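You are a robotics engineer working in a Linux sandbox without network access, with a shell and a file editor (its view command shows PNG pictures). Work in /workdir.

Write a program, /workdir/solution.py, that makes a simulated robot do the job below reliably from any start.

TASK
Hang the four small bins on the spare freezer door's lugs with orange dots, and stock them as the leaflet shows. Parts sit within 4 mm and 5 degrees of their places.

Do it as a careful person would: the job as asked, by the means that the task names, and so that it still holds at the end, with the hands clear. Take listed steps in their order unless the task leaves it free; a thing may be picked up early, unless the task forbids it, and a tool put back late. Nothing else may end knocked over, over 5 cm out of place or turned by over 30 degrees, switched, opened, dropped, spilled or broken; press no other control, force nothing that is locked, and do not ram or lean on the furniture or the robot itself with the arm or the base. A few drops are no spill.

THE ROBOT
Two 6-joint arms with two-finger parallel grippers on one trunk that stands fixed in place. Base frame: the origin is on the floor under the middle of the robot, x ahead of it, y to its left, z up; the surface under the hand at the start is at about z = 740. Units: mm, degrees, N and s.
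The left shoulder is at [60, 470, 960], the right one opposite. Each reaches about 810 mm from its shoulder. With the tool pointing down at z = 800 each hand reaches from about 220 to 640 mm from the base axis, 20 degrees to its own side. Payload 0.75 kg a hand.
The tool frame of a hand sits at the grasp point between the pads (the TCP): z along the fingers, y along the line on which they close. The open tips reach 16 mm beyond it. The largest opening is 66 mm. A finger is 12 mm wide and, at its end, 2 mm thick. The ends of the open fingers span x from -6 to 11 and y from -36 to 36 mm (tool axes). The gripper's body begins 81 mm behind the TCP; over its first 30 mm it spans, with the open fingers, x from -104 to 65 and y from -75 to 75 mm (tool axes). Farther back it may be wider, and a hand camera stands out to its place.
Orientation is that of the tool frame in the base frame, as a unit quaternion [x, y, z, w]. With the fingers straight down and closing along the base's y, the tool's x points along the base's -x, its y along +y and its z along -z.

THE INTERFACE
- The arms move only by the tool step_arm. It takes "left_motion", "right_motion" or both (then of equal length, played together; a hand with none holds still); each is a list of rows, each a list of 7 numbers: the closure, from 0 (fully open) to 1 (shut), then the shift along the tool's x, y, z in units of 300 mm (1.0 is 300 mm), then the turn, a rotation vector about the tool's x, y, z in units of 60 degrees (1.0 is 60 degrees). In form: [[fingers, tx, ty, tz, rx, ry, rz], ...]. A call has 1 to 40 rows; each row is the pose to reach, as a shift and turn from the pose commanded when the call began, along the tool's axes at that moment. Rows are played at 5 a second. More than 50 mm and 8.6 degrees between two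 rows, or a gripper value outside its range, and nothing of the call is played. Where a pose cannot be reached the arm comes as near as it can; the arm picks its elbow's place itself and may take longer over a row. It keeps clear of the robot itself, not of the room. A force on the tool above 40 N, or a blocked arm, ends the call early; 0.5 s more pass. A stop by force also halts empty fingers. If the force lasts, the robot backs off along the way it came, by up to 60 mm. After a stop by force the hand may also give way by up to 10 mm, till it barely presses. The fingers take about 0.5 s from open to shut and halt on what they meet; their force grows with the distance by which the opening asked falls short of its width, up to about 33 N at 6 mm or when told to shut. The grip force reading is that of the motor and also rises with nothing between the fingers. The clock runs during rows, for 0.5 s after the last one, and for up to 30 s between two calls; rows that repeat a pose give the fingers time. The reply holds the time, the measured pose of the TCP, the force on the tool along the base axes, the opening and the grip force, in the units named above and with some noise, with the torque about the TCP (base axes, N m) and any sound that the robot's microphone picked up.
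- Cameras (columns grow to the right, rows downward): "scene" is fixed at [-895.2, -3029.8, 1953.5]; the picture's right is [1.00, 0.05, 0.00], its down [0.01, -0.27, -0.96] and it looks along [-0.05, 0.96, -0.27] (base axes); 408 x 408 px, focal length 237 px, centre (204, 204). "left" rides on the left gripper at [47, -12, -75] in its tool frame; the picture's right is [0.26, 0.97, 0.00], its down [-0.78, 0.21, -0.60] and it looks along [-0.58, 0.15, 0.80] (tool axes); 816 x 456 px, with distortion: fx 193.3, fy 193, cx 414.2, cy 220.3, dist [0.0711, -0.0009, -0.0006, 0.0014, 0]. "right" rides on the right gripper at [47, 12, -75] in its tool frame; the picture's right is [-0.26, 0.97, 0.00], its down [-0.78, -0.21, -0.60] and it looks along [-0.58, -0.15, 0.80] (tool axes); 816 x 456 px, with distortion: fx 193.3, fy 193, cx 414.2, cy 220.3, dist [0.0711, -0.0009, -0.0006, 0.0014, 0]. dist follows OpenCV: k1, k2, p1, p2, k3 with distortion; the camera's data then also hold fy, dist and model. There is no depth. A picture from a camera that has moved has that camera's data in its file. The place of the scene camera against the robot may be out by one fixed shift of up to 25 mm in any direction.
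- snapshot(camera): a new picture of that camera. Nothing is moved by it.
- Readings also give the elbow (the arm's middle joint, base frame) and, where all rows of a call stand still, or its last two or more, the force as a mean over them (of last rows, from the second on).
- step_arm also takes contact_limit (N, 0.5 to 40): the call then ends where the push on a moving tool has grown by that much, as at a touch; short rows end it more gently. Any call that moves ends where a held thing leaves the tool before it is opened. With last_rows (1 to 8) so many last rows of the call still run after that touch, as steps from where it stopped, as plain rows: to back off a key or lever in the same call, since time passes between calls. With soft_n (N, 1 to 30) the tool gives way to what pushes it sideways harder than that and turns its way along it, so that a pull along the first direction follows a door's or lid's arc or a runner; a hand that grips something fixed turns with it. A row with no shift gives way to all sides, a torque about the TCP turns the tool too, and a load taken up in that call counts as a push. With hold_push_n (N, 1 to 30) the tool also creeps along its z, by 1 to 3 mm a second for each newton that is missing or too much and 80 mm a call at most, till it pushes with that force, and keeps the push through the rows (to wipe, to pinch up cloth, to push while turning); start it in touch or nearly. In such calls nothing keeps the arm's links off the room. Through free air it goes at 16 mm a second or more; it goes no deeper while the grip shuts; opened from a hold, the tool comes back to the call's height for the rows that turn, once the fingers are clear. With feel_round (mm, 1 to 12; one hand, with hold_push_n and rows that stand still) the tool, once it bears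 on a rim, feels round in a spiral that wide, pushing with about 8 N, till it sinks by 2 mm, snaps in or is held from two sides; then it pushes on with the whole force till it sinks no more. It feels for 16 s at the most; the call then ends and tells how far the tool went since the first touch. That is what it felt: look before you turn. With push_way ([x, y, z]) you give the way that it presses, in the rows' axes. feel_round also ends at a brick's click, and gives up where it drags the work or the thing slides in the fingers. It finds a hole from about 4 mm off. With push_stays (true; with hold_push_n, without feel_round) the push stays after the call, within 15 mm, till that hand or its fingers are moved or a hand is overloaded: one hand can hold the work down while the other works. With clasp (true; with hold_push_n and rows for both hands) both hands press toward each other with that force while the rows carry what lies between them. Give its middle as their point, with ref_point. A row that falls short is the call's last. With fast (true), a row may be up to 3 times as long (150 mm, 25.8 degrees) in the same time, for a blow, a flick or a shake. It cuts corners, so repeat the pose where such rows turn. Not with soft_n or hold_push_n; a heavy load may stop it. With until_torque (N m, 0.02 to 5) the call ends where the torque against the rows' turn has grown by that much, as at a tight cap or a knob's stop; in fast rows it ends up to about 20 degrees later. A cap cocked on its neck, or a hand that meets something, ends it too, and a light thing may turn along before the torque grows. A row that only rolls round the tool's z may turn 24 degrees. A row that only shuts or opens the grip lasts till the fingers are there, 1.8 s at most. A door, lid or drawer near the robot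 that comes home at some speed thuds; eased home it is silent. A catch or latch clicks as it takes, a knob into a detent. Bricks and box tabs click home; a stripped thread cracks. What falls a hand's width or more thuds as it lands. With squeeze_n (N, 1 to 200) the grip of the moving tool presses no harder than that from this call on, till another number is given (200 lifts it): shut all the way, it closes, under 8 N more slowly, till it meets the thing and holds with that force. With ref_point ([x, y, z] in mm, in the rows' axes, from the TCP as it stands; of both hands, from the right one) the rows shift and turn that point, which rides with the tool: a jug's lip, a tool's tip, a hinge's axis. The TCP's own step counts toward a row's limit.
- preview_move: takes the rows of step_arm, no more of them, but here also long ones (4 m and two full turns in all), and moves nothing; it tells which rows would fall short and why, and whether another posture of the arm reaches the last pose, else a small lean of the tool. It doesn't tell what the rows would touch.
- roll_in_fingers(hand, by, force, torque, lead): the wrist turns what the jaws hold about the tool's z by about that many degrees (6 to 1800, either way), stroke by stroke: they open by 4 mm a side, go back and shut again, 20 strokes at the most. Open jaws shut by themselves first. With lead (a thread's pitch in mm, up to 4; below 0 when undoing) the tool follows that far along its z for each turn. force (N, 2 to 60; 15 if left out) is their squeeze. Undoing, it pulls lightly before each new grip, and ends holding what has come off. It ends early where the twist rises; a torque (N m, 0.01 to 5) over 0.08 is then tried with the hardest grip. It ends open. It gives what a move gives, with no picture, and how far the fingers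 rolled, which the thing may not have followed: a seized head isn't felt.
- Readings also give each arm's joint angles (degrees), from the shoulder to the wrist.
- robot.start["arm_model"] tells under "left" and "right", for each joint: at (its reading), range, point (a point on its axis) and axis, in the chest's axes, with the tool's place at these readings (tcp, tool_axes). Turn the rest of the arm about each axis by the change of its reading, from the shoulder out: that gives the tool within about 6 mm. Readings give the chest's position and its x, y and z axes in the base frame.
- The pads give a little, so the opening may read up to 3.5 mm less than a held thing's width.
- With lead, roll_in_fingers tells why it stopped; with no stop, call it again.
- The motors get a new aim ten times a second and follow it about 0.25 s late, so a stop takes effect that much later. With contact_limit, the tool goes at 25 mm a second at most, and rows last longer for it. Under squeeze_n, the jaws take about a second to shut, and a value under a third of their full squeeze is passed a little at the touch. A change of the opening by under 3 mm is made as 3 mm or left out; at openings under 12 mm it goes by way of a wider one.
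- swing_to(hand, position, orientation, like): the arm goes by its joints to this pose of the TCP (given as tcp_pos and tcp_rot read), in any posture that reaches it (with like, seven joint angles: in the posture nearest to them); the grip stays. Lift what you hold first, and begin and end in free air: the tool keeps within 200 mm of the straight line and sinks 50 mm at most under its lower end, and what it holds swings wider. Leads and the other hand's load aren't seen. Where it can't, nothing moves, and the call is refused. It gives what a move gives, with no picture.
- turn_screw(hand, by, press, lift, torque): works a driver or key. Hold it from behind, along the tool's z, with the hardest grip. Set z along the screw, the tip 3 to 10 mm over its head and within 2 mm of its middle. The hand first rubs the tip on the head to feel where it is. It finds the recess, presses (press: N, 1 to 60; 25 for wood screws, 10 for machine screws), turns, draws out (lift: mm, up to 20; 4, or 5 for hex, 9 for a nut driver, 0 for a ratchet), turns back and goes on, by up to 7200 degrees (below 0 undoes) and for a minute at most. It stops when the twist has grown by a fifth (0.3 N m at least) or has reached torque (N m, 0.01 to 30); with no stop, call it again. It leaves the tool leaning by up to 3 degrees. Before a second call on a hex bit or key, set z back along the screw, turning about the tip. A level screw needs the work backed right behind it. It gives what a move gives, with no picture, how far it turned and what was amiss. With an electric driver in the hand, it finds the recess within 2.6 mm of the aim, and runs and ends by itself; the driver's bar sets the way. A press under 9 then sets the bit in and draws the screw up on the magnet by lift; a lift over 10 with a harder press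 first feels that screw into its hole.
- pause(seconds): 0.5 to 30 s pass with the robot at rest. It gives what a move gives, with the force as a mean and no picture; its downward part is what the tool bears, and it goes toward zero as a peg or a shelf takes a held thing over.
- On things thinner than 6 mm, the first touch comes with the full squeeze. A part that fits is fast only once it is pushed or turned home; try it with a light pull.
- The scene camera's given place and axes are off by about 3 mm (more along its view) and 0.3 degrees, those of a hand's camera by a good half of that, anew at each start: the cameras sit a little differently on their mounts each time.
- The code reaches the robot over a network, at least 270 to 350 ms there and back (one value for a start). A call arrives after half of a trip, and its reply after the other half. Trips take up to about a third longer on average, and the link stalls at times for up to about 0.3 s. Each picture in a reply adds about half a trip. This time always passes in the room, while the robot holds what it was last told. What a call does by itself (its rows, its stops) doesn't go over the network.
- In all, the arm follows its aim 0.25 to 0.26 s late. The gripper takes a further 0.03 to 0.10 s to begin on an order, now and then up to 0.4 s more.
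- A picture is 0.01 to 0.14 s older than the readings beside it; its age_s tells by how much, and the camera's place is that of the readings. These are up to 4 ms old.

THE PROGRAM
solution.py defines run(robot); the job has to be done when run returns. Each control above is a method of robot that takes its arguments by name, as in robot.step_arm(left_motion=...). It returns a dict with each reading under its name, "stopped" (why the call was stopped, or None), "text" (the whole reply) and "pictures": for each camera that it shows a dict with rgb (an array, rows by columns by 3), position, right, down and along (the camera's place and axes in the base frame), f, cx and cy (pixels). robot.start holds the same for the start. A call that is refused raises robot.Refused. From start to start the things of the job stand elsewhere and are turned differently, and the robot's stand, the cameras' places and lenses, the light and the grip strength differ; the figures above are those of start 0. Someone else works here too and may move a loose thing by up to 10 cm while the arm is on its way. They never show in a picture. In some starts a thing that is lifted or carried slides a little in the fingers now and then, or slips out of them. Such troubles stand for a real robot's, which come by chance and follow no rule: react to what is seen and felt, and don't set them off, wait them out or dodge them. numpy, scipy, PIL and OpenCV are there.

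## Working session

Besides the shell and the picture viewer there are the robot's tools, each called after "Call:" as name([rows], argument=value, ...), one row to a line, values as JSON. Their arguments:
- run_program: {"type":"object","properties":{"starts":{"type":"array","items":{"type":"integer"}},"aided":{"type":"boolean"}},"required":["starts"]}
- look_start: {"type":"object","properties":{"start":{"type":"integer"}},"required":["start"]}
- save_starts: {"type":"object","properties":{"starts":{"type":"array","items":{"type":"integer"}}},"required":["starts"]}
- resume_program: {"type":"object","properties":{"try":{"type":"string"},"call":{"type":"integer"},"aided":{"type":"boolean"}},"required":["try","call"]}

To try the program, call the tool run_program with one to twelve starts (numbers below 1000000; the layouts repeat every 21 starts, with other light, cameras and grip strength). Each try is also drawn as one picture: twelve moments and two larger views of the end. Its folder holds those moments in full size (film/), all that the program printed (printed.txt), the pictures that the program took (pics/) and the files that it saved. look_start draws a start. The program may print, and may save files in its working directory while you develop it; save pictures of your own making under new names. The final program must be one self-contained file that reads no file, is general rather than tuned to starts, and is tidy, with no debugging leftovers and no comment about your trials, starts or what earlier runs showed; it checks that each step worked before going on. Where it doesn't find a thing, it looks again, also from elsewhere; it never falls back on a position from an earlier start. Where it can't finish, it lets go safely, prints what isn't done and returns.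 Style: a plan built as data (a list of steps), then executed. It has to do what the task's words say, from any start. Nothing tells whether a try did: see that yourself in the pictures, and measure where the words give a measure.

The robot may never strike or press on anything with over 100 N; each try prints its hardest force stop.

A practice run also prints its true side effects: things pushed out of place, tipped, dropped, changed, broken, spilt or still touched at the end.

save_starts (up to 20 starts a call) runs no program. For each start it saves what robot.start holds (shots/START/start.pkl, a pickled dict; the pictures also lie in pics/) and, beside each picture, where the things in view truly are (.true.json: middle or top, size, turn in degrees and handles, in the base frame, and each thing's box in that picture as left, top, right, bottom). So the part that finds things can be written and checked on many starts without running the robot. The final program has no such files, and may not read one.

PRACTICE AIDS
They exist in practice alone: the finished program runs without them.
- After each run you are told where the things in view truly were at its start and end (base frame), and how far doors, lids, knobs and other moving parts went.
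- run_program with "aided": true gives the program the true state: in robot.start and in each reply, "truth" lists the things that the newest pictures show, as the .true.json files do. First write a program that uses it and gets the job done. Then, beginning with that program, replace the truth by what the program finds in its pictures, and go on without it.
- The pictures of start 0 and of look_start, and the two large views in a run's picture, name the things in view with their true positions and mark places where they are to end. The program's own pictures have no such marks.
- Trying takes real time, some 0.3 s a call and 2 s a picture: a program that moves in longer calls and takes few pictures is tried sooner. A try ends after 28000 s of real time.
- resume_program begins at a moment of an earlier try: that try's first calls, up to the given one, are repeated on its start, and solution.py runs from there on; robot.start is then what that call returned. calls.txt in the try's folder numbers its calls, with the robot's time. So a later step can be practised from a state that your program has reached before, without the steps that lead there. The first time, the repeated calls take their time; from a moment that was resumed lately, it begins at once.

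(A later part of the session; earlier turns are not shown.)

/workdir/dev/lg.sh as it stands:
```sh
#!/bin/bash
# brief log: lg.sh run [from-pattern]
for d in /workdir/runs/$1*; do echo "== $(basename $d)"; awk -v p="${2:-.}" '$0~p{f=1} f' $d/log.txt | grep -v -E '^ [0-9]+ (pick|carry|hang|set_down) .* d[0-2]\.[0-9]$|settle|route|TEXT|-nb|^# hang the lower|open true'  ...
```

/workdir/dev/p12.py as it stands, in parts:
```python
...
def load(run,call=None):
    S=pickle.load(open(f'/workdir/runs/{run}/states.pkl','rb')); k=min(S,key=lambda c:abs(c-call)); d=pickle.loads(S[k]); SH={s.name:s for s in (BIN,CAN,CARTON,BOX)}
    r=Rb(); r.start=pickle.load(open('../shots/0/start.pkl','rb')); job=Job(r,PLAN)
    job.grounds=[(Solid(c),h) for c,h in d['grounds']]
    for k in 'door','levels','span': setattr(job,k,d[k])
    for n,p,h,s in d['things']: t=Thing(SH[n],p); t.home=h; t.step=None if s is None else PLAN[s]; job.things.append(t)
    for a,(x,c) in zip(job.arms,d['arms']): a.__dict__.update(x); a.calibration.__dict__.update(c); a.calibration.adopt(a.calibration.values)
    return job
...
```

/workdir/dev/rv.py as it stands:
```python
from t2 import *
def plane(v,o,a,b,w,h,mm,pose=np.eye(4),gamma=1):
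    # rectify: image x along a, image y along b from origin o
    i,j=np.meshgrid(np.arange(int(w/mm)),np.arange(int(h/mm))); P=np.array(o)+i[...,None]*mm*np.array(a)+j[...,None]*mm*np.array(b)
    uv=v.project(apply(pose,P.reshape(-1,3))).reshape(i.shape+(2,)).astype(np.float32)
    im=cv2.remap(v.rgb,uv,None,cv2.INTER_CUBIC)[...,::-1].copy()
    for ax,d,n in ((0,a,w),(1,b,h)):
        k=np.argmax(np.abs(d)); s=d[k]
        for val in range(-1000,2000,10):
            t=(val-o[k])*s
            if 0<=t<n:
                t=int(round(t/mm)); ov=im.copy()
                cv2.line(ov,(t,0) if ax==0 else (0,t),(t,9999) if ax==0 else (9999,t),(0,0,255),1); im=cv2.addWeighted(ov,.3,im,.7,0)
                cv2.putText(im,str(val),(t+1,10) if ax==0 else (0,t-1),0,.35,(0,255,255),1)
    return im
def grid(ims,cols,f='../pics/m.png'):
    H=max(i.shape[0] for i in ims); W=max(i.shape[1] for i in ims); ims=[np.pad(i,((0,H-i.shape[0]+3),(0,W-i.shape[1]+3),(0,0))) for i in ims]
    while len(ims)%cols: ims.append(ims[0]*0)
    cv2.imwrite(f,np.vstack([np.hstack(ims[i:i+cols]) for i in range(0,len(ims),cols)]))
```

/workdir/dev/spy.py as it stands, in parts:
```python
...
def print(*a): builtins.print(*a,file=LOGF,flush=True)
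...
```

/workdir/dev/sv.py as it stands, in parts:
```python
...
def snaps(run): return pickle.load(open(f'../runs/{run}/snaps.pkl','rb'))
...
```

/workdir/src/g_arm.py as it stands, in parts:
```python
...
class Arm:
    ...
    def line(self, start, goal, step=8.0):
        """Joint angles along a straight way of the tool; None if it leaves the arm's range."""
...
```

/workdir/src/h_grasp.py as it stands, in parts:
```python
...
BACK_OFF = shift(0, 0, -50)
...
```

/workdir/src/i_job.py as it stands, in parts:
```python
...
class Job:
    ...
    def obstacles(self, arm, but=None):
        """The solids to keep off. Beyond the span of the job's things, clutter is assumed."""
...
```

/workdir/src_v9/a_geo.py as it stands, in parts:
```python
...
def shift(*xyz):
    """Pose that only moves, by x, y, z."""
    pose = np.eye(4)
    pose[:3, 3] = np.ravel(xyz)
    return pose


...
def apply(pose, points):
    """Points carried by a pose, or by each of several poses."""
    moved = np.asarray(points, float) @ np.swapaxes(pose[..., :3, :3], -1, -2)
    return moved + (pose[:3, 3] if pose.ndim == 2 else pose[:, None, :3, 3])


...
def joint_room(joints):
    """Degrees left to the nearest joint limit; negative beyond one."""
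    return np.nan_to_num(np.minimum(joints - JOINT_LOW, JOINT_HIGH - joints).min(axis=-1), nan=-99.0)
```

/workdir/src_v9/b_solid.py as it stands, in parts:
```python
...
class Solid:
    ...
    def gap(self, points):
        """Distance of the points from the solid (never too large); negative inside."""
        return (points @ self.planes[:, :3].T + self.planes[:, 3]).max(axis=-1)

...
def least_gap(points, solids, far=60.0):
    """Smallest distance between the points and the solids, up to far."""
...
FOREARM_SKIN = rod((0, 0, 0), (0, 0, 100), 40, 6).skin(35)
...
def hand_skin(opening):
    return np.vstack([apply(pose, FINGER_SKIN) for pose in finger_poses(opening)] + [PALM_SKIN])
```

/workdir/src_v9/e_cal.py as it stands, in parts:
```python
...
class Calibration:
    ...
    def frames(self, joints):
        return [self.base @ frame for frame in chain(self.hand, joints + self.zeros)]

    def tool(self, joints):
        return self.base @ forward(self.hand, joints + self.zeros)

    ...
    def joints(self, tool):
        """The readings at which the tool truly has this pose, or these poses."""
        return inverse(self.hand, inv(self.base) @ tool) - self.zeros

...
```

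```bash
cd /workdir; N=30 dev/lg.sh 043_start3 '^# stand the box';  N=30 dev/lg.sh 043_start9 '^# stand the box'; N=30 dev/lg.sh 043_start8 '^# stand the box'; N=30 dev/lg.sh 043_start1/ '^# stand the box'; cat src/c_shape.py | sed -n 1,132p
```

```text
== 043_start3
# stand the box in the upper left bin t1225 call494
 move left v-1.6 from[490. -46.] hd3 tcp[-2. 5. 98.] z[ 0.2 -0.4 -0.9] x[-0.1 -0.9 0.4]
 down true[ 614. 222. 1027.] yaw0 tilt11/7 err[0.1 1. 0.3] dy0.0 tilt10.6 j3 49
 527 check true[ 619. 222. 1024.] yaw-1 tilt2/1 err[-0.7 -0. 0.7] dy-0.0 tilt1.5 e0.82 n100 op64.7 d9.2
 shove left v3.0 cost1.4 z [ 0.4 0. -0.9] x [0.9 0. 0.4] stroke [ 9. -0.2 0. ]
 532 reach_for true[ 619. 222. 1024.] yaw-1 tilt2/1 err[-0.3 0.2 1.2] dy0.4 tilt2.9 e0.76 n76 op65.9 d1.4
 541 shove true[ 621. 222. 1024.] yaw0 tilt2/1 err[-0.2 -0.3 1. ] dy-0.4 tilt2.8 e0.87 n66 op0.0 d2.2
 543 shove true[ 621. 222. 1024.] yaw0 tilt2/1 err[0.3 0. 1.1] dy-0.4 tilt2.8 e0.86 n70 op0.0 d0.6
 545 shove true[ 625. 222. 1025.] yaw0 tilt2/1 err[-0. -0. 0.2] dy0.1 tilt2.7 e0.86 n68 op0.0 d3.7
 547 shove true[ 626. 222. 1025.] yaw0 tilt2/1 err[-0.1 -0.1 0.4] dy0.0 tilt2.7 e0.88 n70 op0.0 d0.9
 549 shove true[ 628. 222. 1025.] yaw0 tilt2/1 err[0.1 0.1 0.2] dy-0.5 tilt2.7 e0.82 n71 op0.0 d2.3
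 553 check true[ 628. 222. 1025.] yaw0 tilt2/1 err[0.2 0.1 1.2] dy1.2 tilt5.4 e0.48 n70 op66.0 d3.2
Not done: stand the box in the upper left bin.
end t 1376.1 door [626. 108. 740.] [[0, 4], [1, 5]] [np.float64(0.9), np.float64(1.4), np.float64(1.3), np.float64(2.4), np.float64(1.6), np.float64(2
== 043_start9
# stand the box in the upper left bin t1161 call473
 move left v-1.2 from[494. -33.] hd0 tcp[-2. 5. 98.] z[ 0.2 -0.4 -0.9] x[-0.1 -0.9 0.4]
 482 pick true[498. -34. 815.] yaw0 tilt4/4 err[ 1.1 1.6 -0.8] dy-0.1 tilt3.9 e0.93 n76 op45.0 d4.4
 down true[ 614. 219. 1073.] yaw-1 tilt17/12 err[ 1.4 1.1 -0.2] dy0.8 tilt17.2 j3 44
 WATCH 507 box [ 635. 217. 1025.] -88.0 2 52
 509 check true[ 635. 217. 1025.] yaw2 tilt2/2 err[-0.3 -0.6 1.5] dy-0.4 tilt1.5 e0.96 n94 op62.0 d8.4
 shove left v3.4 cost2.0 z [ 0.6 0. -0.8] x [0.8 0. 0.6] stroke [-10.1 8. 0. ]
 514 reach_for true[ 635. 217. 1025.] yaw2 tilt2/2 err[-0.8 0.4 1.2] dy-0.5 tilt1.1 e0.96 n76 op66.0 d1.2
 draw [-7.5 5.3 -0. ] press14 calls3 made [-9.4 5.7 -3. ]
 530 check true[ 625. 223. 1025.] yaw2 tilt2/1 err[-0.1 0.3 1.3] dy-0.5 tilt1.7 e0.90 n76 op66.0 d5.3
 shove left v4.7 cost1.4 z [ 0.4 0. -0.9] x [0.9 0. 0.4] stroke [2.8 0.1 0. ]
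 534 reach_for true[ 625. 223. 1025.] yaw2 tilt2/1 err[0.1 0.7 0.9] dy-0.3 tilt1.7 e0.90 n80 op66.0 d0.5
 541 shove true[ 625. 223. 1025.] yaw2 tilt2/1 err[0.4 0.8 0.8] dy-0.2 tilt2.2 e0.95 n74 op0.0 d0.5
 543 shove true[ 626. 223. 1025.] yaw1 tilt2/1 err[0.1 1. 0.9] dy0.4 tilt2.5 e0.91 n78 op0.0 d0.8
 545 shove true[ 627. 223. 1025.] yaw1 tilt2/1 err[0.7 1. 1.1] dy0.1 tilt2.7 e0.86 n75 op0.0 d1.6
 549 check true[ 627. 223. 1025.] yaw1 tilt2/1 err[0.6 1. 2.1] dy2.0 tilt5.6 e0.61 n79 op65.8 d3.7
Not done: stand the box in the upper left bin.
end t 1368.3 door [626. 102. 740.] [[0, 4], [1, 5]] [np.float64(1.9), np.float64(1.6), np.float64(1.6), np.float64(1.1), np.float64(2.2), np.float64(2
== 043_start8
# stand the box in the upper left bin t1325 call537
 move left v-1.3 from[499. -35.] hd2 tcp[-2. 5. 98.] z[ 0.2 -0.4 -0.9] x[-0.1 -0.9 0.4]
 down true[ 616. 221. 1027.] yaw0 tilt12/7 err[-0. 1.9 -0.7] dy-0.3 tilt11.1 j3 48
 576 check true[ 622. 221. 1024.] yaw0 tilt2/1 err[0.7 1.4 0.8] dy-0.2 tilt2.3 e0.91 n100 op64.9 d4.9
 shove left v4.1 cost1.4 z [ 0.4 0. -0.9] x [0.9 0. 0.4] stroke [ 4.7 -0. 0. ]
 581 reach_for true[ 622. 221. 1024.] yaw0 tilt2/1 err[-0.5 1.9 0.2] dy-0.5 tilt1.7 e0.91 n76 op65.6 d1.4
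 586 shove true[ 625. 221. 1025.] yaw-1 tilt2/1 err[-1. 2.2 -0.5] dy0.4 tilt2.2 e0.84 n74 op0.0 d2.5
 588 shove true[ 626. 221. 1025.] yaw0 tilt2/1 err[-0.8 2.1 -0.7] dy-0.4 tilt2.5 e0.84 n74 op0.0 d1.3
 590 shove true[ 630. 221. 1025.] yaw1 tilt2/1 err[-0.5 1.9 -0.3] dy-0.5 tilt2.7 e0.93 n72 op0.0 d4.3
 594 check true[ 630. 221. 1025.] yaw1 tilt2/1 err[-0.4 1.7 -0.2] dy-0.4 tilt2.2 e0.87 n76 op66.0 d0.6
All bins are hung and stocked.
end t 1477.9 door [626. 126. 740.] [[0, 4], [1, 5]] [np.float64(1.3), np.float64(0.6), np.float64(1.6), np.float64(1.0), np.float64(1.8), np.float64(2
== calls.txt
== film
== film.png
== log.txt
== meas.pkl
== pics
== printed.txt
== snaps.pkl
== solution.py
== states.pkl
from b_solid import *

# ------------------------------------------------------------------ things

BLUE, ORANGE, YELLOW, GREEN, PURPLE, GREY = range(6)


def edge_marks(solid, tint, along=None):
    """Marks on a solid's edges: point, direction, two face normals, outward way and tint."""
    return [np.r_[point, unit(b - a), first, second, first + second, tint]
            for a, b, first, second in solid.edges()
            if along is None or abs(unit(b - a) @ unit(along)) > 0.99
            for point in spaced(a, b, 4)]


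def print_marks(a, b, normal, outward, tint):
    """Marks on the border of a colour printed on a face."""
    return [np.r_[point, unit(np.subtract(b, a)), normal, 0, 0, 0, outward, tint]
            for point in spaced(a, b, 4)]


def patches(xs, ys, zs, normal, tint, sign=1):
    """Spots of known colour: point, normal, tint, and whether they have it (1) or lack it (-1)."""
    return [np.r_[point, normal, tint, sign] for point in itertools.product(xs, ys, zs)]


class Shape:
    """A kind of thing. Its origin is under its middle; x points into the door when in place."""

    def __init__(self, name, size, weight, tint, heart, symmetry, solids, marks, coat, width, squeeze, give=0.0):
        self.name, self.size, self.tint, self.symmetry = name, np.array(size, float), tint, symmetry
        self.solids, self.marks, self.coat = solids, np.array(marks), np.array(coat)
        self.weight = weight    # N
        self.heart = heart    # a point that shows the tint from most sides
        self.skin = np.vstack([solid.skin(14) for solid in solids])
        self.middle = shift(0, 0, size[2] / 2)
        self.width = width    # the least and the greatest opening of fingers that hold it
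        self.squeeze = squeeze    # the grip (N) that it bears, which makes it thinner by give (mm)
        self.gripped = copy.copy(self)
        self.gripped.marks = self.marks * np.r_[1 - give / size[0], np.ones(15)]

    def apart(self, a, b):
        """How far two poses of this shape differ: the larger of mm between the middles, and degrees."""
        move = inv(a @ self.middle) @ b @ self.middle
        period = self.symmetry or 1e-3
        return max(norm(move[:3, 3]), tilt_of(move), abs((heading_of(move) + period / 2) % period - period / 2))


def bin_shape():
    corner = [(-30.5 - 8.3 * np.sin(a), 79 + 8.3 * np.cos(a), 56.7) for a in np.linspace(0, np.pi / 2, 4)]
    half = np.array([(-11, 87.3, 56.7)] + corner)
    rim = np.vstack([half, half[::-1] * [1, -1, 1]])
    marks, coat = [], []
    for a, b in zip(rim, rim[1:]):
        marks += edge_marks(rod(a, b, 3), BLUE, along=b - a)
        coat += [np.r_[point, 0, 0, 0, BLUE, 1] for point in spaced(a, b, 12) if norm(b - a) > 8]
    walls = [block((-40, 42), (-88, 88), (0, 3)), block((-42, -36), (-90, 90), (0, 60)),
             block((39, 42), (-88, 88), (0, 60))]
    for side in (1, -1):
        ys = (side * 88, side * 96.5)
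        marks += edge_marks(block((5, 30), ys, (49, 54)), BLUE)
        marks += edge_marks(block((23, 30), ys, (37, 49)), BLUE, along=np.array([0, 0, 1]))
        coat += patches((9, 17, 26), [side * 92], [52], (0, 0, 0), BLUE)
        coat += patches((-3, 37), [side * 87], [56.7], (0, 0, 0), BLUE, -1)
        walls += [block((-40, 42), (side * 85, side * 88), (0, 60)), block((5, 30), ys, (49, 54))]
    coat += patches((-52, -25), (-60, -20, 20, 60), [56.7], (0, 0, 0), BLUE, -1)
    return Shape("bin", (84, 193, 60), 1.0, BLUE, (-38.8, 0, 56.7), 360, walls, marks, coat, (1.2, 8), 200)


def can_shape():
    label = rod((0, 0, 37), (0, 0, 87.3), 26, 40)
    marks, coat = edge_marks(label, ORANGE, along=np.array([0, 0, 1])), []
    for a, b, first, second in label.edges():
        if abs(a[2] - b[2]) < 1:
            side, cap = sorted((first, second), key=lambda normal: abs(normal[2]))
            marks += print_marks(a, b, side, cap, ORANGE)
            if cap[2] > 0:
                marks += print_marks(*(np.array([a, b]) * [0.965, 0.965, 0] + [0, 0, 97.8]), cap, side, GREY)
    for angle in np.radians(np.arange(0, 360, 30)):
        x, y = np.cos(angle), np.sin(angle)
        coat += patches([26 * x], [26 * y], (46, 74, 82), (x, y, 0), ORANGE)
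        coat += patches([18 * x], [18 * y], [98], (0, 0, 1), ORANGE, -1)
    body = rod((0, 0, 0), (0, 0, 98), 26.3, 16)
    return Shape("can", (52, 52, 98), 2.0, ORANGE, (0, 0, 62), 0, [body], marks, coat, (42, 55), 24)


def pack_shape(name, size, weight, tint, band=None):
    x, y, z = size[0] / 2, size[1] / 2, size[2]
    body = block((-x, x), (-y, y), (0, z))
    xs, ys = np.linspace(4 - x, x - 4, 3), np.linspace(4 - y, y - 4, 6)
    marks = edge_marks(block((0.35 - x, x - 0.35), (0.35 - y, y - 0.35), (1, z - 0.8)), tint)
    coat = patches(xs, ys, [z], (0, 0, 1), tint)
    for side in (1, -1):
        coat += patches(xs, [side * y], (25, z - 35, z - 8), (0, side, 0), tint)
        if band:
            coat += patches([side * x], ys, (20, band - 8), (side, 0, 0), tint)
            coat += patches([side * x], ys[[0, -1]], (band + 4, z - 4), (side, 0, 0), GREEN)
            for height, way in ((band, -1), (z - 0.9, 1)):
                marks += print_marks((side * x, -y, height), (side * x, y, height), (side, 0, 0),
                                     (-0.01 * side, 0, way), GREEN)
        else:
            coat += patches([side * x], ys, [z - 5], (side, 0, 0), tint)
    return Shape(name, size, weight, tint, (0, 0, 50), 180, [body], marks, coat, (2 * x - 8, 2 * x + 14), 15, 2.0)


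BIN, CAN = bin_shape(), can_shape()
CARTON = pack_shape("carton", (42, 76, 92), 2.0, YELLOW, band=64.3)
BOX = pack_shape("box", (46, 158, 98), 5.0, PURPLE)

# The door, in its own frame (see DOT_SITES).
LUG_HEIGHTS = 95.0 + 45.0 * np.arange(8)
DOOR_BODY = ([block((44, 90), (-240, 240), (0, 482))]
             + [block((0, 44), ys, (0, 482)) for ys in ((-224, -206), (-9, 9), (206, 224))])
DOOR_PARTS = ([block((14, 44), (-224, 224), (458, 482)), block((30, 44), (-224, 224), (0, 50))]
              + [block((-56, 174), ys, (0, 24)) for ys in ((-216, -170), (170, 216))]
              + [block((10, 23), ys, (z - 5, z + 5)) for z in LUG_HEIGHTS
                 for ys in ((-206, -197.5), (-17.5, 17.5), (197.5, 206))])


class Thing:
    """One bin, can, carton or box, and where it was last seen."""

    def __init__(self, shape, pose):
        self.shape, self.pose = shape, pose
        self.home = pose    # where it last stood on the table
        self.step = None    # the step that has put it on the door
        self.seen = True    # whether it has been seen since a hand last moved it
        self.nudges, self.slack = 0, 1.0    # how often it was nudged, and how far (mm) it trails a fingertip

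    @property
    def solids(self):
        return [solid.moved(self.pose) for solid in self.shape.solids]awk: fatal: cannot open file `/workdir/runs/043_start1/calls.txt/log.txt' for reading: Not a directory
awk: fatal: cannot open file `/workdir/runs/043_start1/film/log.txt' for reading: No such file or directory
awk: fatal: cannot open file `/workdir/runs/043_start1/film.png/log.txt' for reading: Not a directory
awk: fatal: cannot open file `/workdir/runs/043_start1/log.txt/log.txt' for reading: Not a directory
awk: fatal: cannot open file `/workdir/runs/043_start1/meas.pkl/log.txt' for reading: Not a directory
awk: fatal: cannot open file `/workdir/runs/043_start1/pics/log.txt' for reading: No such file or directory
awk: fatal: cannot open file `/workdir/runs/043_start1/printed.txt/log.txt' for reading: Not a directory
awk: fatal: cannot open file `/workdir/runs/043_start1/snaps.pkl/log.txt' for reading: Not a directory
awk: fatal: cannot open file `/workdir/runs/043_start1/solution.py/log.txt' for reading: Not a directory
awk: fatal: cannot open file `/workdir/runs/043_start1/states.pkl/log.txt' for reading: Not a directory
```

View /workdir/runs/043_start10/film.png

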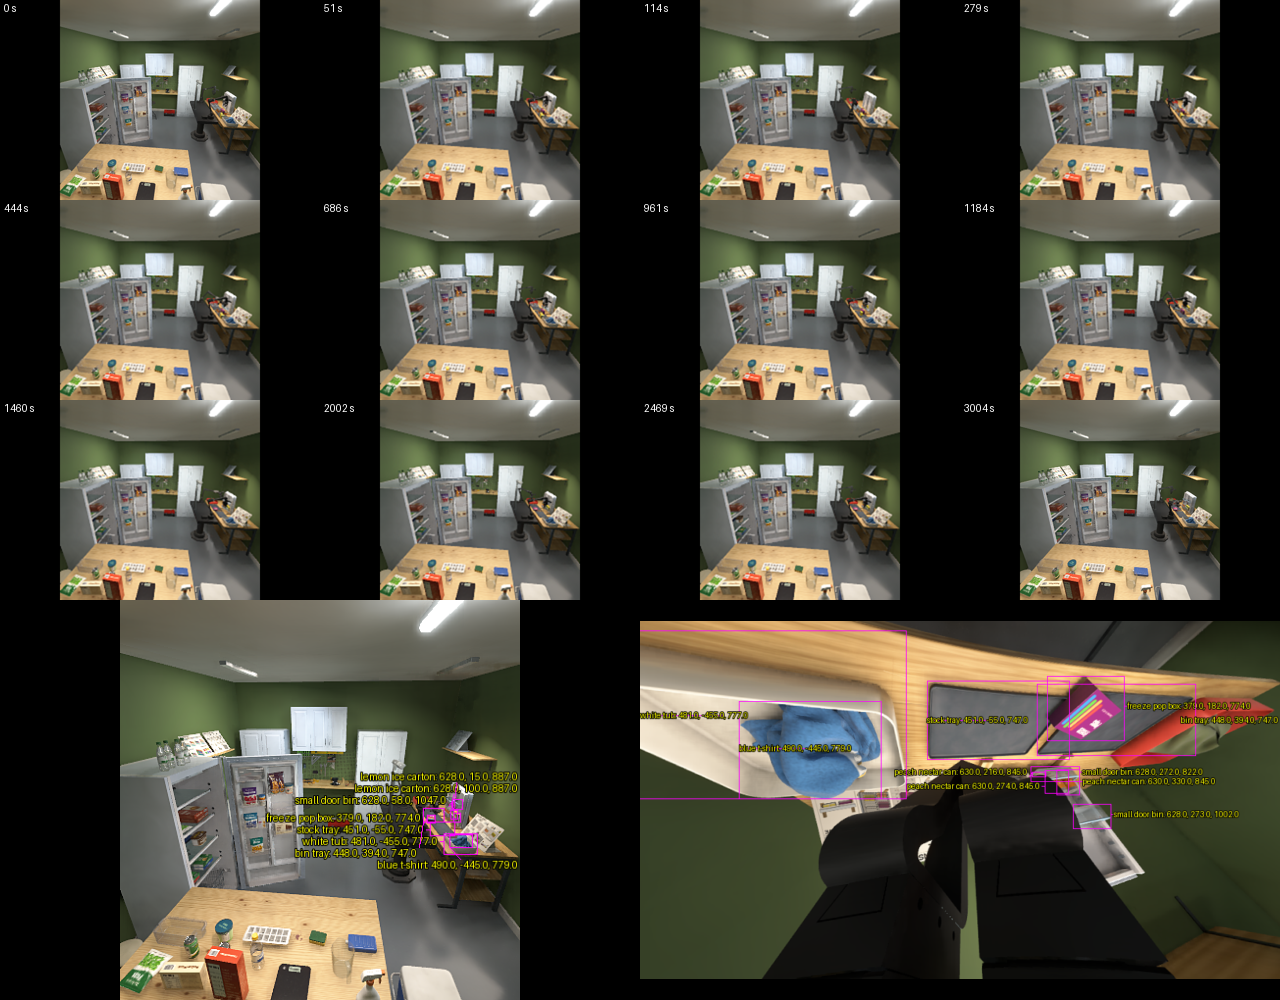

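```bash
cd /workdir; cat src/a_geo.py; cat dev/p12.py; python3 - <<'E'
import pickle
st,sn=pickle.load(open('/workdir/runs/043_start10/snaps.pkl','rb'))
for s in sn:
    if 535<=s['n']<=562: print(s['n'],s['reply']['left_joint angles'],s['reply']['left_tcp_pos'],s['reply']['left_wrist_force'],s['reply']['left_grip_width'])
E
```

```text
import collections
import contextlib
import copy
import functools
import itertools
import weakref

import cv2
import numpy as np
from scipy.optimize import least_squares
from scipy.sparse.csgraph import dijkstra
from scipy.spatial import ConvexHull
from scipy.spatial.transform import Rotation

inv = np.linalg.inv
norm = np.linalg.norm
UP = np.array([0.0, 0, 1])


class Trouble(Exception):
    """A step did not work."""


# ---------------------------------------------------------------- geometry

def shift(*xyz):
    """Pose that only moves, by x, y, z."""
    pose = np.eye(4)
    pose[:3, 3] = np.ravel(xyz)
    return pose


def turn(axis, degrees):
    """Pose (or poses) that only turns about the axis 'x', 'y' or 'z'."""
    k = "xyz".index(axis)
    i, j = (k + 1) % 3, (k + 2) % 3
    cos, sin = np.cos(np.radians(degrees)), np.sin(np.radians(degrees))
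    pose = np.zeros(np.shape(degrees) + (4, 4))
    pose[..., k, k] = pose[..., 3, 3] = 1
    pose[..., i, i], pose[..., i, j], pose[..., j, i], pose[..., j, j] = cos, -sin, sin, cos
    return pose


def twist(six):
    """Pose from a shift in mm and a rotation vector in degrees."""
    pose = shift(six[:3])
    pose[:3, :3] = cv2.Rodrigues(np.radians(np.asarray(six[3:6], float)))[0]
    return pose


def untwist(pose):
    return np.r_[pose[:3, 3], Rotation.from_matrix(pose[:3, :3]).as_rotvec(degrees=True)]


def apply(pose, points):
    """Points carried by a pose, or by each of several poses."""
    moved = np.asarray(points, float) @ np.swapaxes(pose[..., :3, :3], -1, -2)
    return moved + (pose[:3, 3] if pose.ndim == 2 else pose[:, None, :3, 3])


def unit(vectors):
    return vectors / np.maximum(norm(vectors, axis=-1, keepdims=True), 1e-9)


def ramp(value, low, high):
    return np.clip((value - low) / (high - low), 0, 1)


def aim(position, heading, pitch, roll=0.0):
    """Tool pose; pitch 0 points down, pitch 90 points level along the heading."""
    return shift(position) @ turn("z", heading) @ turn("y", 180 - pitch) @ turn("z", roll)


def heading_of(pose):
    return np.degrees(np.arctan2(pose[1, 0], pose[0, 0]))


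def tilt_of(pose):
    return np.degrees(np.arccos(np.clip(pose[2, 2], -1, 1)))


# -------------------------------------------------------------- kinematics

SHOULDER = {"left": np.array([60.0, 470, 960]), "right": np.array([60.0, -470, 960])}
MIRROR = {"left": -1, "right": 1}
JOINT_AXES = "zyyzyz"
LINKS = [shift(link) for link in
         [(0, 0, 0), (0, 0, 0), (60, 0, 300), (0, 0, 200), (0, 0, 100), (0, 0, 0)]]
WRIST_TO_TCP = 199.5
JOINT_LOW = np.array([-165, -98, 18, -168, 12, -168])
JOINT_HIGH = np.array([165, 66, 170, 168, 120, 168])


def chain(hand, joints):
    """Frames of the six joints and of the tool, for one or several sets of joint angles."""
    pose, frames = shift(SHOULDER[hand]), []
    for axis, link, angle in zip(JOINT_AXES, LINKS, np.transpose(joints)):
        pose = pose @ link @ turn(axis, angle * MIRROR[hand] if axis == "z" else angle)
        frames.append(pose)
    return frames + [pose @ shift(0, 0, WRIST_TO_TCP)]


def forward(hand, joints):
    return chain(hand, joints)[-1]


def inverse(hand, pose):
    """Joint angles for one or several tool poses, elbow up and wrist unflipped; NaN if out of reach."""
    x, y, z = np.moveaxis(pose[..., :3, 3] - WRIST_TO_TCP * pose[..., :3, 2] - SHOULDER[hand], -1, 0)
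    upper, fore, knee = np.hypot(60, 300), 300.0, np.arctan2(60, 300)
    cosine = (x * x + y * y + z * z - upper ** 2 - fore ** 2) / (2 * upper * fore)
    bend = np.arccos(np.where(abs(cosine) > 1, np.nan, cosine))
    yaw = np.arctan2(y, x)
    lean = np.arctan2(np.hypot(x, y), z) - knee - np.arctan2(fore * np.sin(bend), upper + fore * np.cos(bend))
    rest = turn("y", -np.degrees(lean + bend + knee)) @ turn("z", -np.degrees(yaw)) @ pose
    side = MIRROR[hand]
    return np.degrees(np.stack([side * yaw, lean, bend + knee, side * np.arctan2(rest[..., 1, 2], rest[..., 0, 2]),
                                np.arccos(np.clip(rest[..., 2, 2], -1, 1)),
                                side * np.arctan2(rest[..., 2, 1], -rest[..., 2, 0])], axis=-1))


def joint_room(joints):
    """Degrees left to the nearest joint limit; negative beyond one."""
    return np.nan_to_num(np.minimum(joints - JOINT_LOW, JOINT_HIGH - joints).min(axis=-1), nan=-99.0)
# trade-off for packs with the calibrations of a run
from p1 import *
import i_job
def load(run,call=None):
    S=pickle.load(open(f'/workdir/runs/{run}/states.pkl','rb')); k=min(S,key=lambda c:abs(c-call)); d=pickle.loads(S[k]); SH={s.name:s for s in (BIN,CAN,CARTON,BOX)}
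    r=Rb(); r.start=pickle.load(open('../shots/0/start.pkl','rb')); job=Job(r,PLAN)
    job.grounds=[(Solid(c),h) for c,h in d['grounds']]
    for k in 'door','levels','span': setattr(job,k,d[k])
    for n,p,h,s in d['things']: t=Thing(SH[n],p); t.home=h; t.step=None if s is None else PLAN[s]; job.things.append(t)
    for a,(x,c) in zip(job.arms,d['arms']): a.__dict__.update(x); a.calibration.__dict__.update(c); a.calibration.adopt(a.calibration.values)
    return job
if __name__=='__main__':
  for run,call in (('037_start0',210),('037_start6',224),('037_start17',235)):
    job=load(run,call); print(run,[ (a.calibration.base@shift(SHOULDER[a.hand]))[:3,3]-job.door[:3,3]+[626,116,740] for a in job.arms])
    for si,arm in (5,0),(6,0),(6,1):
        step=PLAN[si]; arm=job.arms[arm]; ways=ways_in(step.shape,job.place_of(step)); sol=job.obstacles(arm); out=[]
        for w in ways:
            t=round(tilt_of(w.poses[-1]))
            if t not in (13,15,17,19): continue
            best=(-99,)
            for g in CARRYING[CARTON]:
                tools=np.array(w.poses[::-1])@g.lifted; tools=np.concatenate([tools,tools[:1]@LEAVING]); j=arm.calibration.joints(tools)
                if joint_room(j).min()<0: continue
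                room=arm.clearance(j,sol,hand_skin(g.going),20)
                if room>5: best=max(best,(j[:,2].min(),room,g.lifted[1,3],np.degrees(np.arcsin(g.lifted[1,2]))))
            out.append(f't{t}: '+' '.join(f'{x:.0f}' for x in best))
        print(' ',si,arm.hand,' | '.join(out))Traceback (most recent call last):
  File "<stdin>", line 4, in <module>
KeyError: 'left_joint angles'
```

```bash
cd /workdir; python3 - <<'E'
import pickle
st,sn=pickle.load(open('/workdir/runs/043_start10/snaps.pkl','rb'))
for s in sn:
    if 535<=s['n']<=562: r=s['prev']; print(s['n'],r['left_joint angles'],r['left_tcp_pos'],r['left_wrist_force'],r['left_grip_width'])
E
python3 dev/mv.py 043_start10 539 548 2>&1 | tail -3; cat dev/mv.py | head -30
```

```text
536 [46.8, 52.6, 0.0, 44.0, -1.1, 66.5, -41.7] [494.2, 12.6, 869.6] [-9.3, 10.4, -6.2] 44.8
539 [22.2, 16.0, 0.0, 56.9, 1.1, 76.9, -70.2] [546.6, 267.2, 1147.4] [-0.2, 0.5, -2.6] 44.8
548 [19.0, 31.0, 0.0, 40.4, 4.7, 83.3, -72.3] [598.3, 267.7, 1102.2] [-4.3, -0.8, 11.0] 43.8
559 [18.8, 36.6, 0.0, 33.0, 5.7, 89.9, -71.6] [600.4, 265.2, 1083.8] [-8.1, 0.7, 1.4] 43.2
561 [18.8, 36.5, 0.0, 33.1, 5.8, 90.0, -71.6] [599.8, 265.0, 1083.8] [5.5, -1.8, 6.4] 62.2
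  File "/workdir/dev/t2.py", line 2, in <module>
    from e_cal import *
ModuleNotFoundError: No module named 'e_cal'
from t10 import *
from rv import grid
from i_job import *
import glob
View.rgb=property(lambda s:s.image)
SH={s.name:s for s in (BIN,CAN,CARTON,BOX)}
def mload(run):
    M=pickle.load(open(glob.glob(f'../runs/{run}/meas.pkl')[0],'rb'))
    for m in M:
        if isinstance(m['cal'],dict): c=object.__new__(Calibration); c.__dict__.update(m['cal']); c.adopt(c.values)
        else: c=CAL9[int(run.split('start')[1]),m['hand']]
        m['view']=View(dict(m['pic'],rgb=cv2.imdecode(m['pic']['rgb'],1)),c,m['opening']); m['sh']=SH[m['shape']]
        mid=apply(m['pose'],m['sh'].middle[:3,3]); ts=[t for t in true_things(m['truth']) if t.shape is m['sh']]
        m['true']=min(ts,key=lambda t:norm(t.raw['centre']-mid)) if ts else None
        m['screens']=[s.moved(m['door']) for s in DOOR[:6]]+[s.moved(p) for n,p in m['others'] if n!='bin' for s in SH[n].solids]
    return M
def show(m,k=1.5):
    im=draw(m['view'],m['sh'],m['guess'],k=k,col=(0,0,255)); im=draw(m['view'],m['sh'],m['pose'],im,k=k)
    cv2.putText(im,f"{m['n']} {m['tag']}",(10,im.shape[0]-10),0,1,(255,255,255),2); return im
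if __name__=='__main__':
    M=mload(sys.argv[1]); ns=list(map(int,sys.argv[2:])); M=[m for m in M if not ns or m['n'] in ns]
    grid([show(m,1.5 if len(M)<3 else 1) for m in M],1 if len(M)<3 else 2)
```

```bash
cd /workdir/dev; cat pl.sh; PYTHONPATH=../src python3 mv.py 043_start10 539 548 2>&1 | tail -3; cat > q1.py <<'E'
from p12 import *
job=load('043_start10',526); arm=job.arms[0]
arm.joints=np.array([18.8,36.5,33.1,5.8,90.0,-71.6]); 
print(arm.tool.round(2)); 
p=arm.calibration.joints(arm.tool@np.array([shift(0,0,-z) for z in range(0,51,7)])); print(p.round(1), joint_room(p))
print(arm.line(arm.tool,arm.tool@BACK_OFF))
E
PYTHONPATH=../src python3 q1.py; sed -n 1,132p ../src/e_cal.py | grep -n -A22 'def joints'
```

```text
#!/bin/bash
awk '/^start/{printf "\n%s %s: ",$2,$3; next} {r=($3=="RELAY"); a=r?$4:$3; v=r?$5:$4; match($0,/tilt[0-9]+/); t=substr($0,RSTART+4,RLENGTH-4); if($1=="no"||$1=="Traceback") printf "[%s] ",$0; else printf "%s%s%s%s%s ",substr($1,1,3),(r?">":"."),a,substr(v,2),(t>0?"/"t:"")} END{print ""}'
  File "/workdir/dev/../src/a_geo.py", line 8, in <module>
    import cv2
ModuleNotFoundError: No module named 'cv2'
43:    def joints(self, tool):
44-        """The readings at which the tool truly has this pose, or these poses."""
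45-        return inverse(self.hand, inv(self.base) @ tool) - self.zeros
46-
47-    def guesses(self, views, count=6):
48-        """Likely sets of values, each with the door's pose and the dots' levels that go with it."""
49-        joints = np.array([view.joints for view in views for _ in view.dots])
50-        if len(joints) < 12:
51-            return []
52-        rays = np.vstack([view.rays(view.dots) for view in views])
53-        read = forward(self.hand, joints)
54-        places, found = np.arange(-60.0, 300, 6), []
55-        for wrist in itertools.product(np.linspace(-7.5, 7.5, 7), repeat=3):
56-            tools = forward(self.hand, joints + np.r_[0, 0, 0, wrist])
57-            offset = (read - tools)[:, :3, 3].mean(axis=0)
58-            eyes = tools @ self.mount
59-            starts, ways = eyes[:, :3, 3] + offset, np.einsum("nij,nj->ni", eyes[:, :3, :3], rays)
60-            for x in np.arange(570.0, 700, 28):
61-                hits = starts + ways * ((x - starts[:, 0]) / np.maximum(ways[:, 0], 0.05))[:, None]
62-                level = np.exp(-((hits[:, 2, None] - TABLE - LUG_HEIGHTS) / 14) ** 2)
63-                across = hits[:, 1] - places[:, None, None, None] - DOT_SIDES[..., None]
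64-                votes = (np.exp(-(across / 14) ** 2) @ level).clip(max=len(views) / 2).swapaxes(2, 3)
65-                scores = np.sort(votes.sum(axis=3), axis=2)[..., -2:].sum(axis=(1, 2))Traceback (most recent call last):
  File "/workdir/dev/q1.py", line 1, in <module>
    from p12 import *
  File "/workdir/dev/p12.py", line 2, in <module>
    from p1 import *
  File "/workdir/dev/p1.py", line 2, in <module>
    from d9 import *
  File "/workdir/dev/d9.py", line 1, in <module>
    from t5 import *
  File "/workdir/dev/t5.py", line 1, in <module>
    from rv import *
  File "/workdir/dev/rv.py", line 1, in <module>
    from t2 import *
  File "/workdir/dev/t2.py", line 2, in <module>
    from e_cal import *
  File "/workdir/dev/../src/e_cal.py", line 1, in <module>
    from d_view import *
  File "/workdir/dev/../src/d_view.py", line 1, in <module>
    from c_shape import *
  File "/workdir/dev/../src/c_shape.py", line 1, in <module>
    from b_solid import *
  File "/workdir/dev/../src/b_solid.py", line 1, in <module>
    from a_geo import *
  File "/workdir/dev/../src/a_geo.py", line 8, in <module>
    import cv2
ModuleNotFoundError: No module named 'cv2'
```

```bash
cd /workdir/dev; export PYTHONPATH=$PYTHONPATH:../src; echo $PYTHONPATH; python3 mv.py 043_start10 539 548 2>&1 | tail -3; python3 q1.py
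```

```text
[[   0.1    0.9    0.3  600.1]
 [   1.    -0.    -0.2  266.9]
 [  -0.2    0.3   -0.9 1084. ]
 [   0.     0.     0.     1. ]]
[[ 18.8  36.5  33.1   5.8  90.  -71.6]
 [ 18.7  36.6  31.7   5.8  91.4 -71.5]
 [ 18.6  36.7  30.    5.9  92.9 -71.5]
 [ 18.5  37.   28.2   5.9  94.5 -71.4]
 [ 18.5  37.5  25.9   6.   96.2 -71.2]
 [ 18.4  38.2  23.1   6.   98.3 -71.1]
 [ 18.3  39.5  19.2   6.1 100.9 -70.9]
 [ 18.2   nan   nan   nan   nan   nan]] [ 15.1  13.7  12.   10.2   7.9   5.1   1.2 -99. ]
None
```

```bash
cd /workdir/dev; export PYTHONPATH=$PYTHONPATH:../src; cat >> q1.py <<'E'
sol=job.obstacles(arm)
for j,op in ([22.2,16,56.9,1.1,76.9,-70.2],44.8),([19,31,40.4,4.7,83.3,-72.3],43.8),([18.8,36.6,33,5.7,89.9,-71.6],43.2):
    j=np.array(j); fr=arm.calibration.frames(j[None]); pts=apply(fr[6],hand_skin(op))[0]; fa=apply(fr[3],FOREARM_SKIN)[0]
    g=sorted([(round(s.gap(pts).min(),1),k,hand_skin(op)[s.gap(pts).argmin()].round(),(pts[s.gap(pts).argmin()]-job.door[:3,3]).round()) for k,s in enumerate(sol)],key=lambda x:x[0])[:2]
    print(j,g,least_gap(fa,sol))
E
python3 q1.py | tail -3; cat ../src/b_solid.py | sed -n 55,105p
```

```text
[ 22.2  16.   56.9   1.1  76.9 -70.2] [(np.float64(58.7), 9, array([ 30.,  75., -81.]), array([-46., 147., 507.])), (np.float64(60.3), 10, array([ 30.,  75., -81.]), array([-46., 147., 507.]))] 60.0
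[ 19.   31.   40.4   4.7  83.3 -72.3] [(np.float64(0.1), 10, array([ 22.,  75., -81.]), array([ 14., 141., 459.])), (np.float64(23.2), 9, array([ 66.,  34., -78.]), array([-19., 183., 433.]))] 60.0
[ 18.8  36.6  33.    5.7  89.9 -71.6] [(np.float64(-2.4), 10, array([-22.,  75., -96.]), array([ 16.,  97., 460.])), (np.float64(19.5), 6, array([ 30.,  75., -81.]), array([ 24., 145., 436.]))] 60.0
        return np.maximum(enter, 0) < np.where(rate > 0, share, 1).min(axis=-1).clip(max=1)


def block(x, y, z):
    """Box between the given pairs of bounds."""
    return Solid(list(itertools.product(x, y, z)))


def rod(a, b, radius, sides=12):
    """Prism round the line from a to b."""
    across = np.linalg.svd([np.subtract(b, a)])[2][1:]
    angles = np.arange(sides) * 2 * np.pi / sides
    ring = radius * np.c_[np.cos(angles), np.sin(angles)] @ across
    return Solid(np.vstack([ring + a, ring + b]))


def least_gap(points, solids, far=60.0):
    """Smallest distance between the points and the solids, up to far."""
    points = points.reshape(-1, 3)
    low, high = points.min(axis=0), points.max(axis=0)
    for solid in solids:
        start, end = solid.corners.min(axis=0) - max(far, 0), solid.corners.max(axis=0) + max(far, 0)
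        if (start < high).all() and (end > low).all():
            near = points[((points > start) & (points < end)).all(axis=1)]
            if len(near):
                far = min(far, solid.gap(near).min())
    return far


# The hand, in the tool's frame. A finger's y counts outward from the inner face of its tip.
FULL_OPENING = 66.0
FINGER = [Solid([(x, y, z) for x, ys, z in [(-2, (0, 2.5), 16), (9, (0, 2.5), 16), (18, (4.5, 20.5), -39),
                                            (-16, (4.5,), -39), (-23, (25.5,), -46),
                                            (-22, (6.5, 26), -60), (19, (6.5, 25), -60)] for y in ys]),
          Solid([(x, y, z) for xs, z in [((0, 18), -41), ((0, 25), -49), ((-22, 25), -57),
                                         ((-22, 19), -81)] for x in xs for y in (6.5, 25)])]
PALM = [block((-30, 30), (-75, 75), (-111, -81)), block((30, 66), (-34, 34), (-110, -68)),
        block((-104, -30), (-24, 24), (-145, -88)), block((-38, 38), (-36, 36), (-225, -111))]
PADS, TIPS = (3.5, 0, 9), (3.5, 0, 16)    # where the fingers bear on a thing, and where they end
FINGER_SKIN = np.vstack([FINGER[0].skin(8), FINGER[1].skin(16)])
PALM_SKIN = np.vstack([part.skin(17) for part in PALM])
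FOREARM_SKIN = rod((0, 0, 0), (0, 0, 100), 40, 6).skin(35)


def finger_poses(opening):
    return [shift(0, side * opening / 2, 0) @ np.diag([1.0, side, 1, 1]) for side in (1, -1)]


@functools.lru_cache(64)
def hand_skin(opening):
    return np.vstack([apply(pose, FINGER_SKIN) for pose in finger_poses(opening)] + [PALM_SKIN])
```

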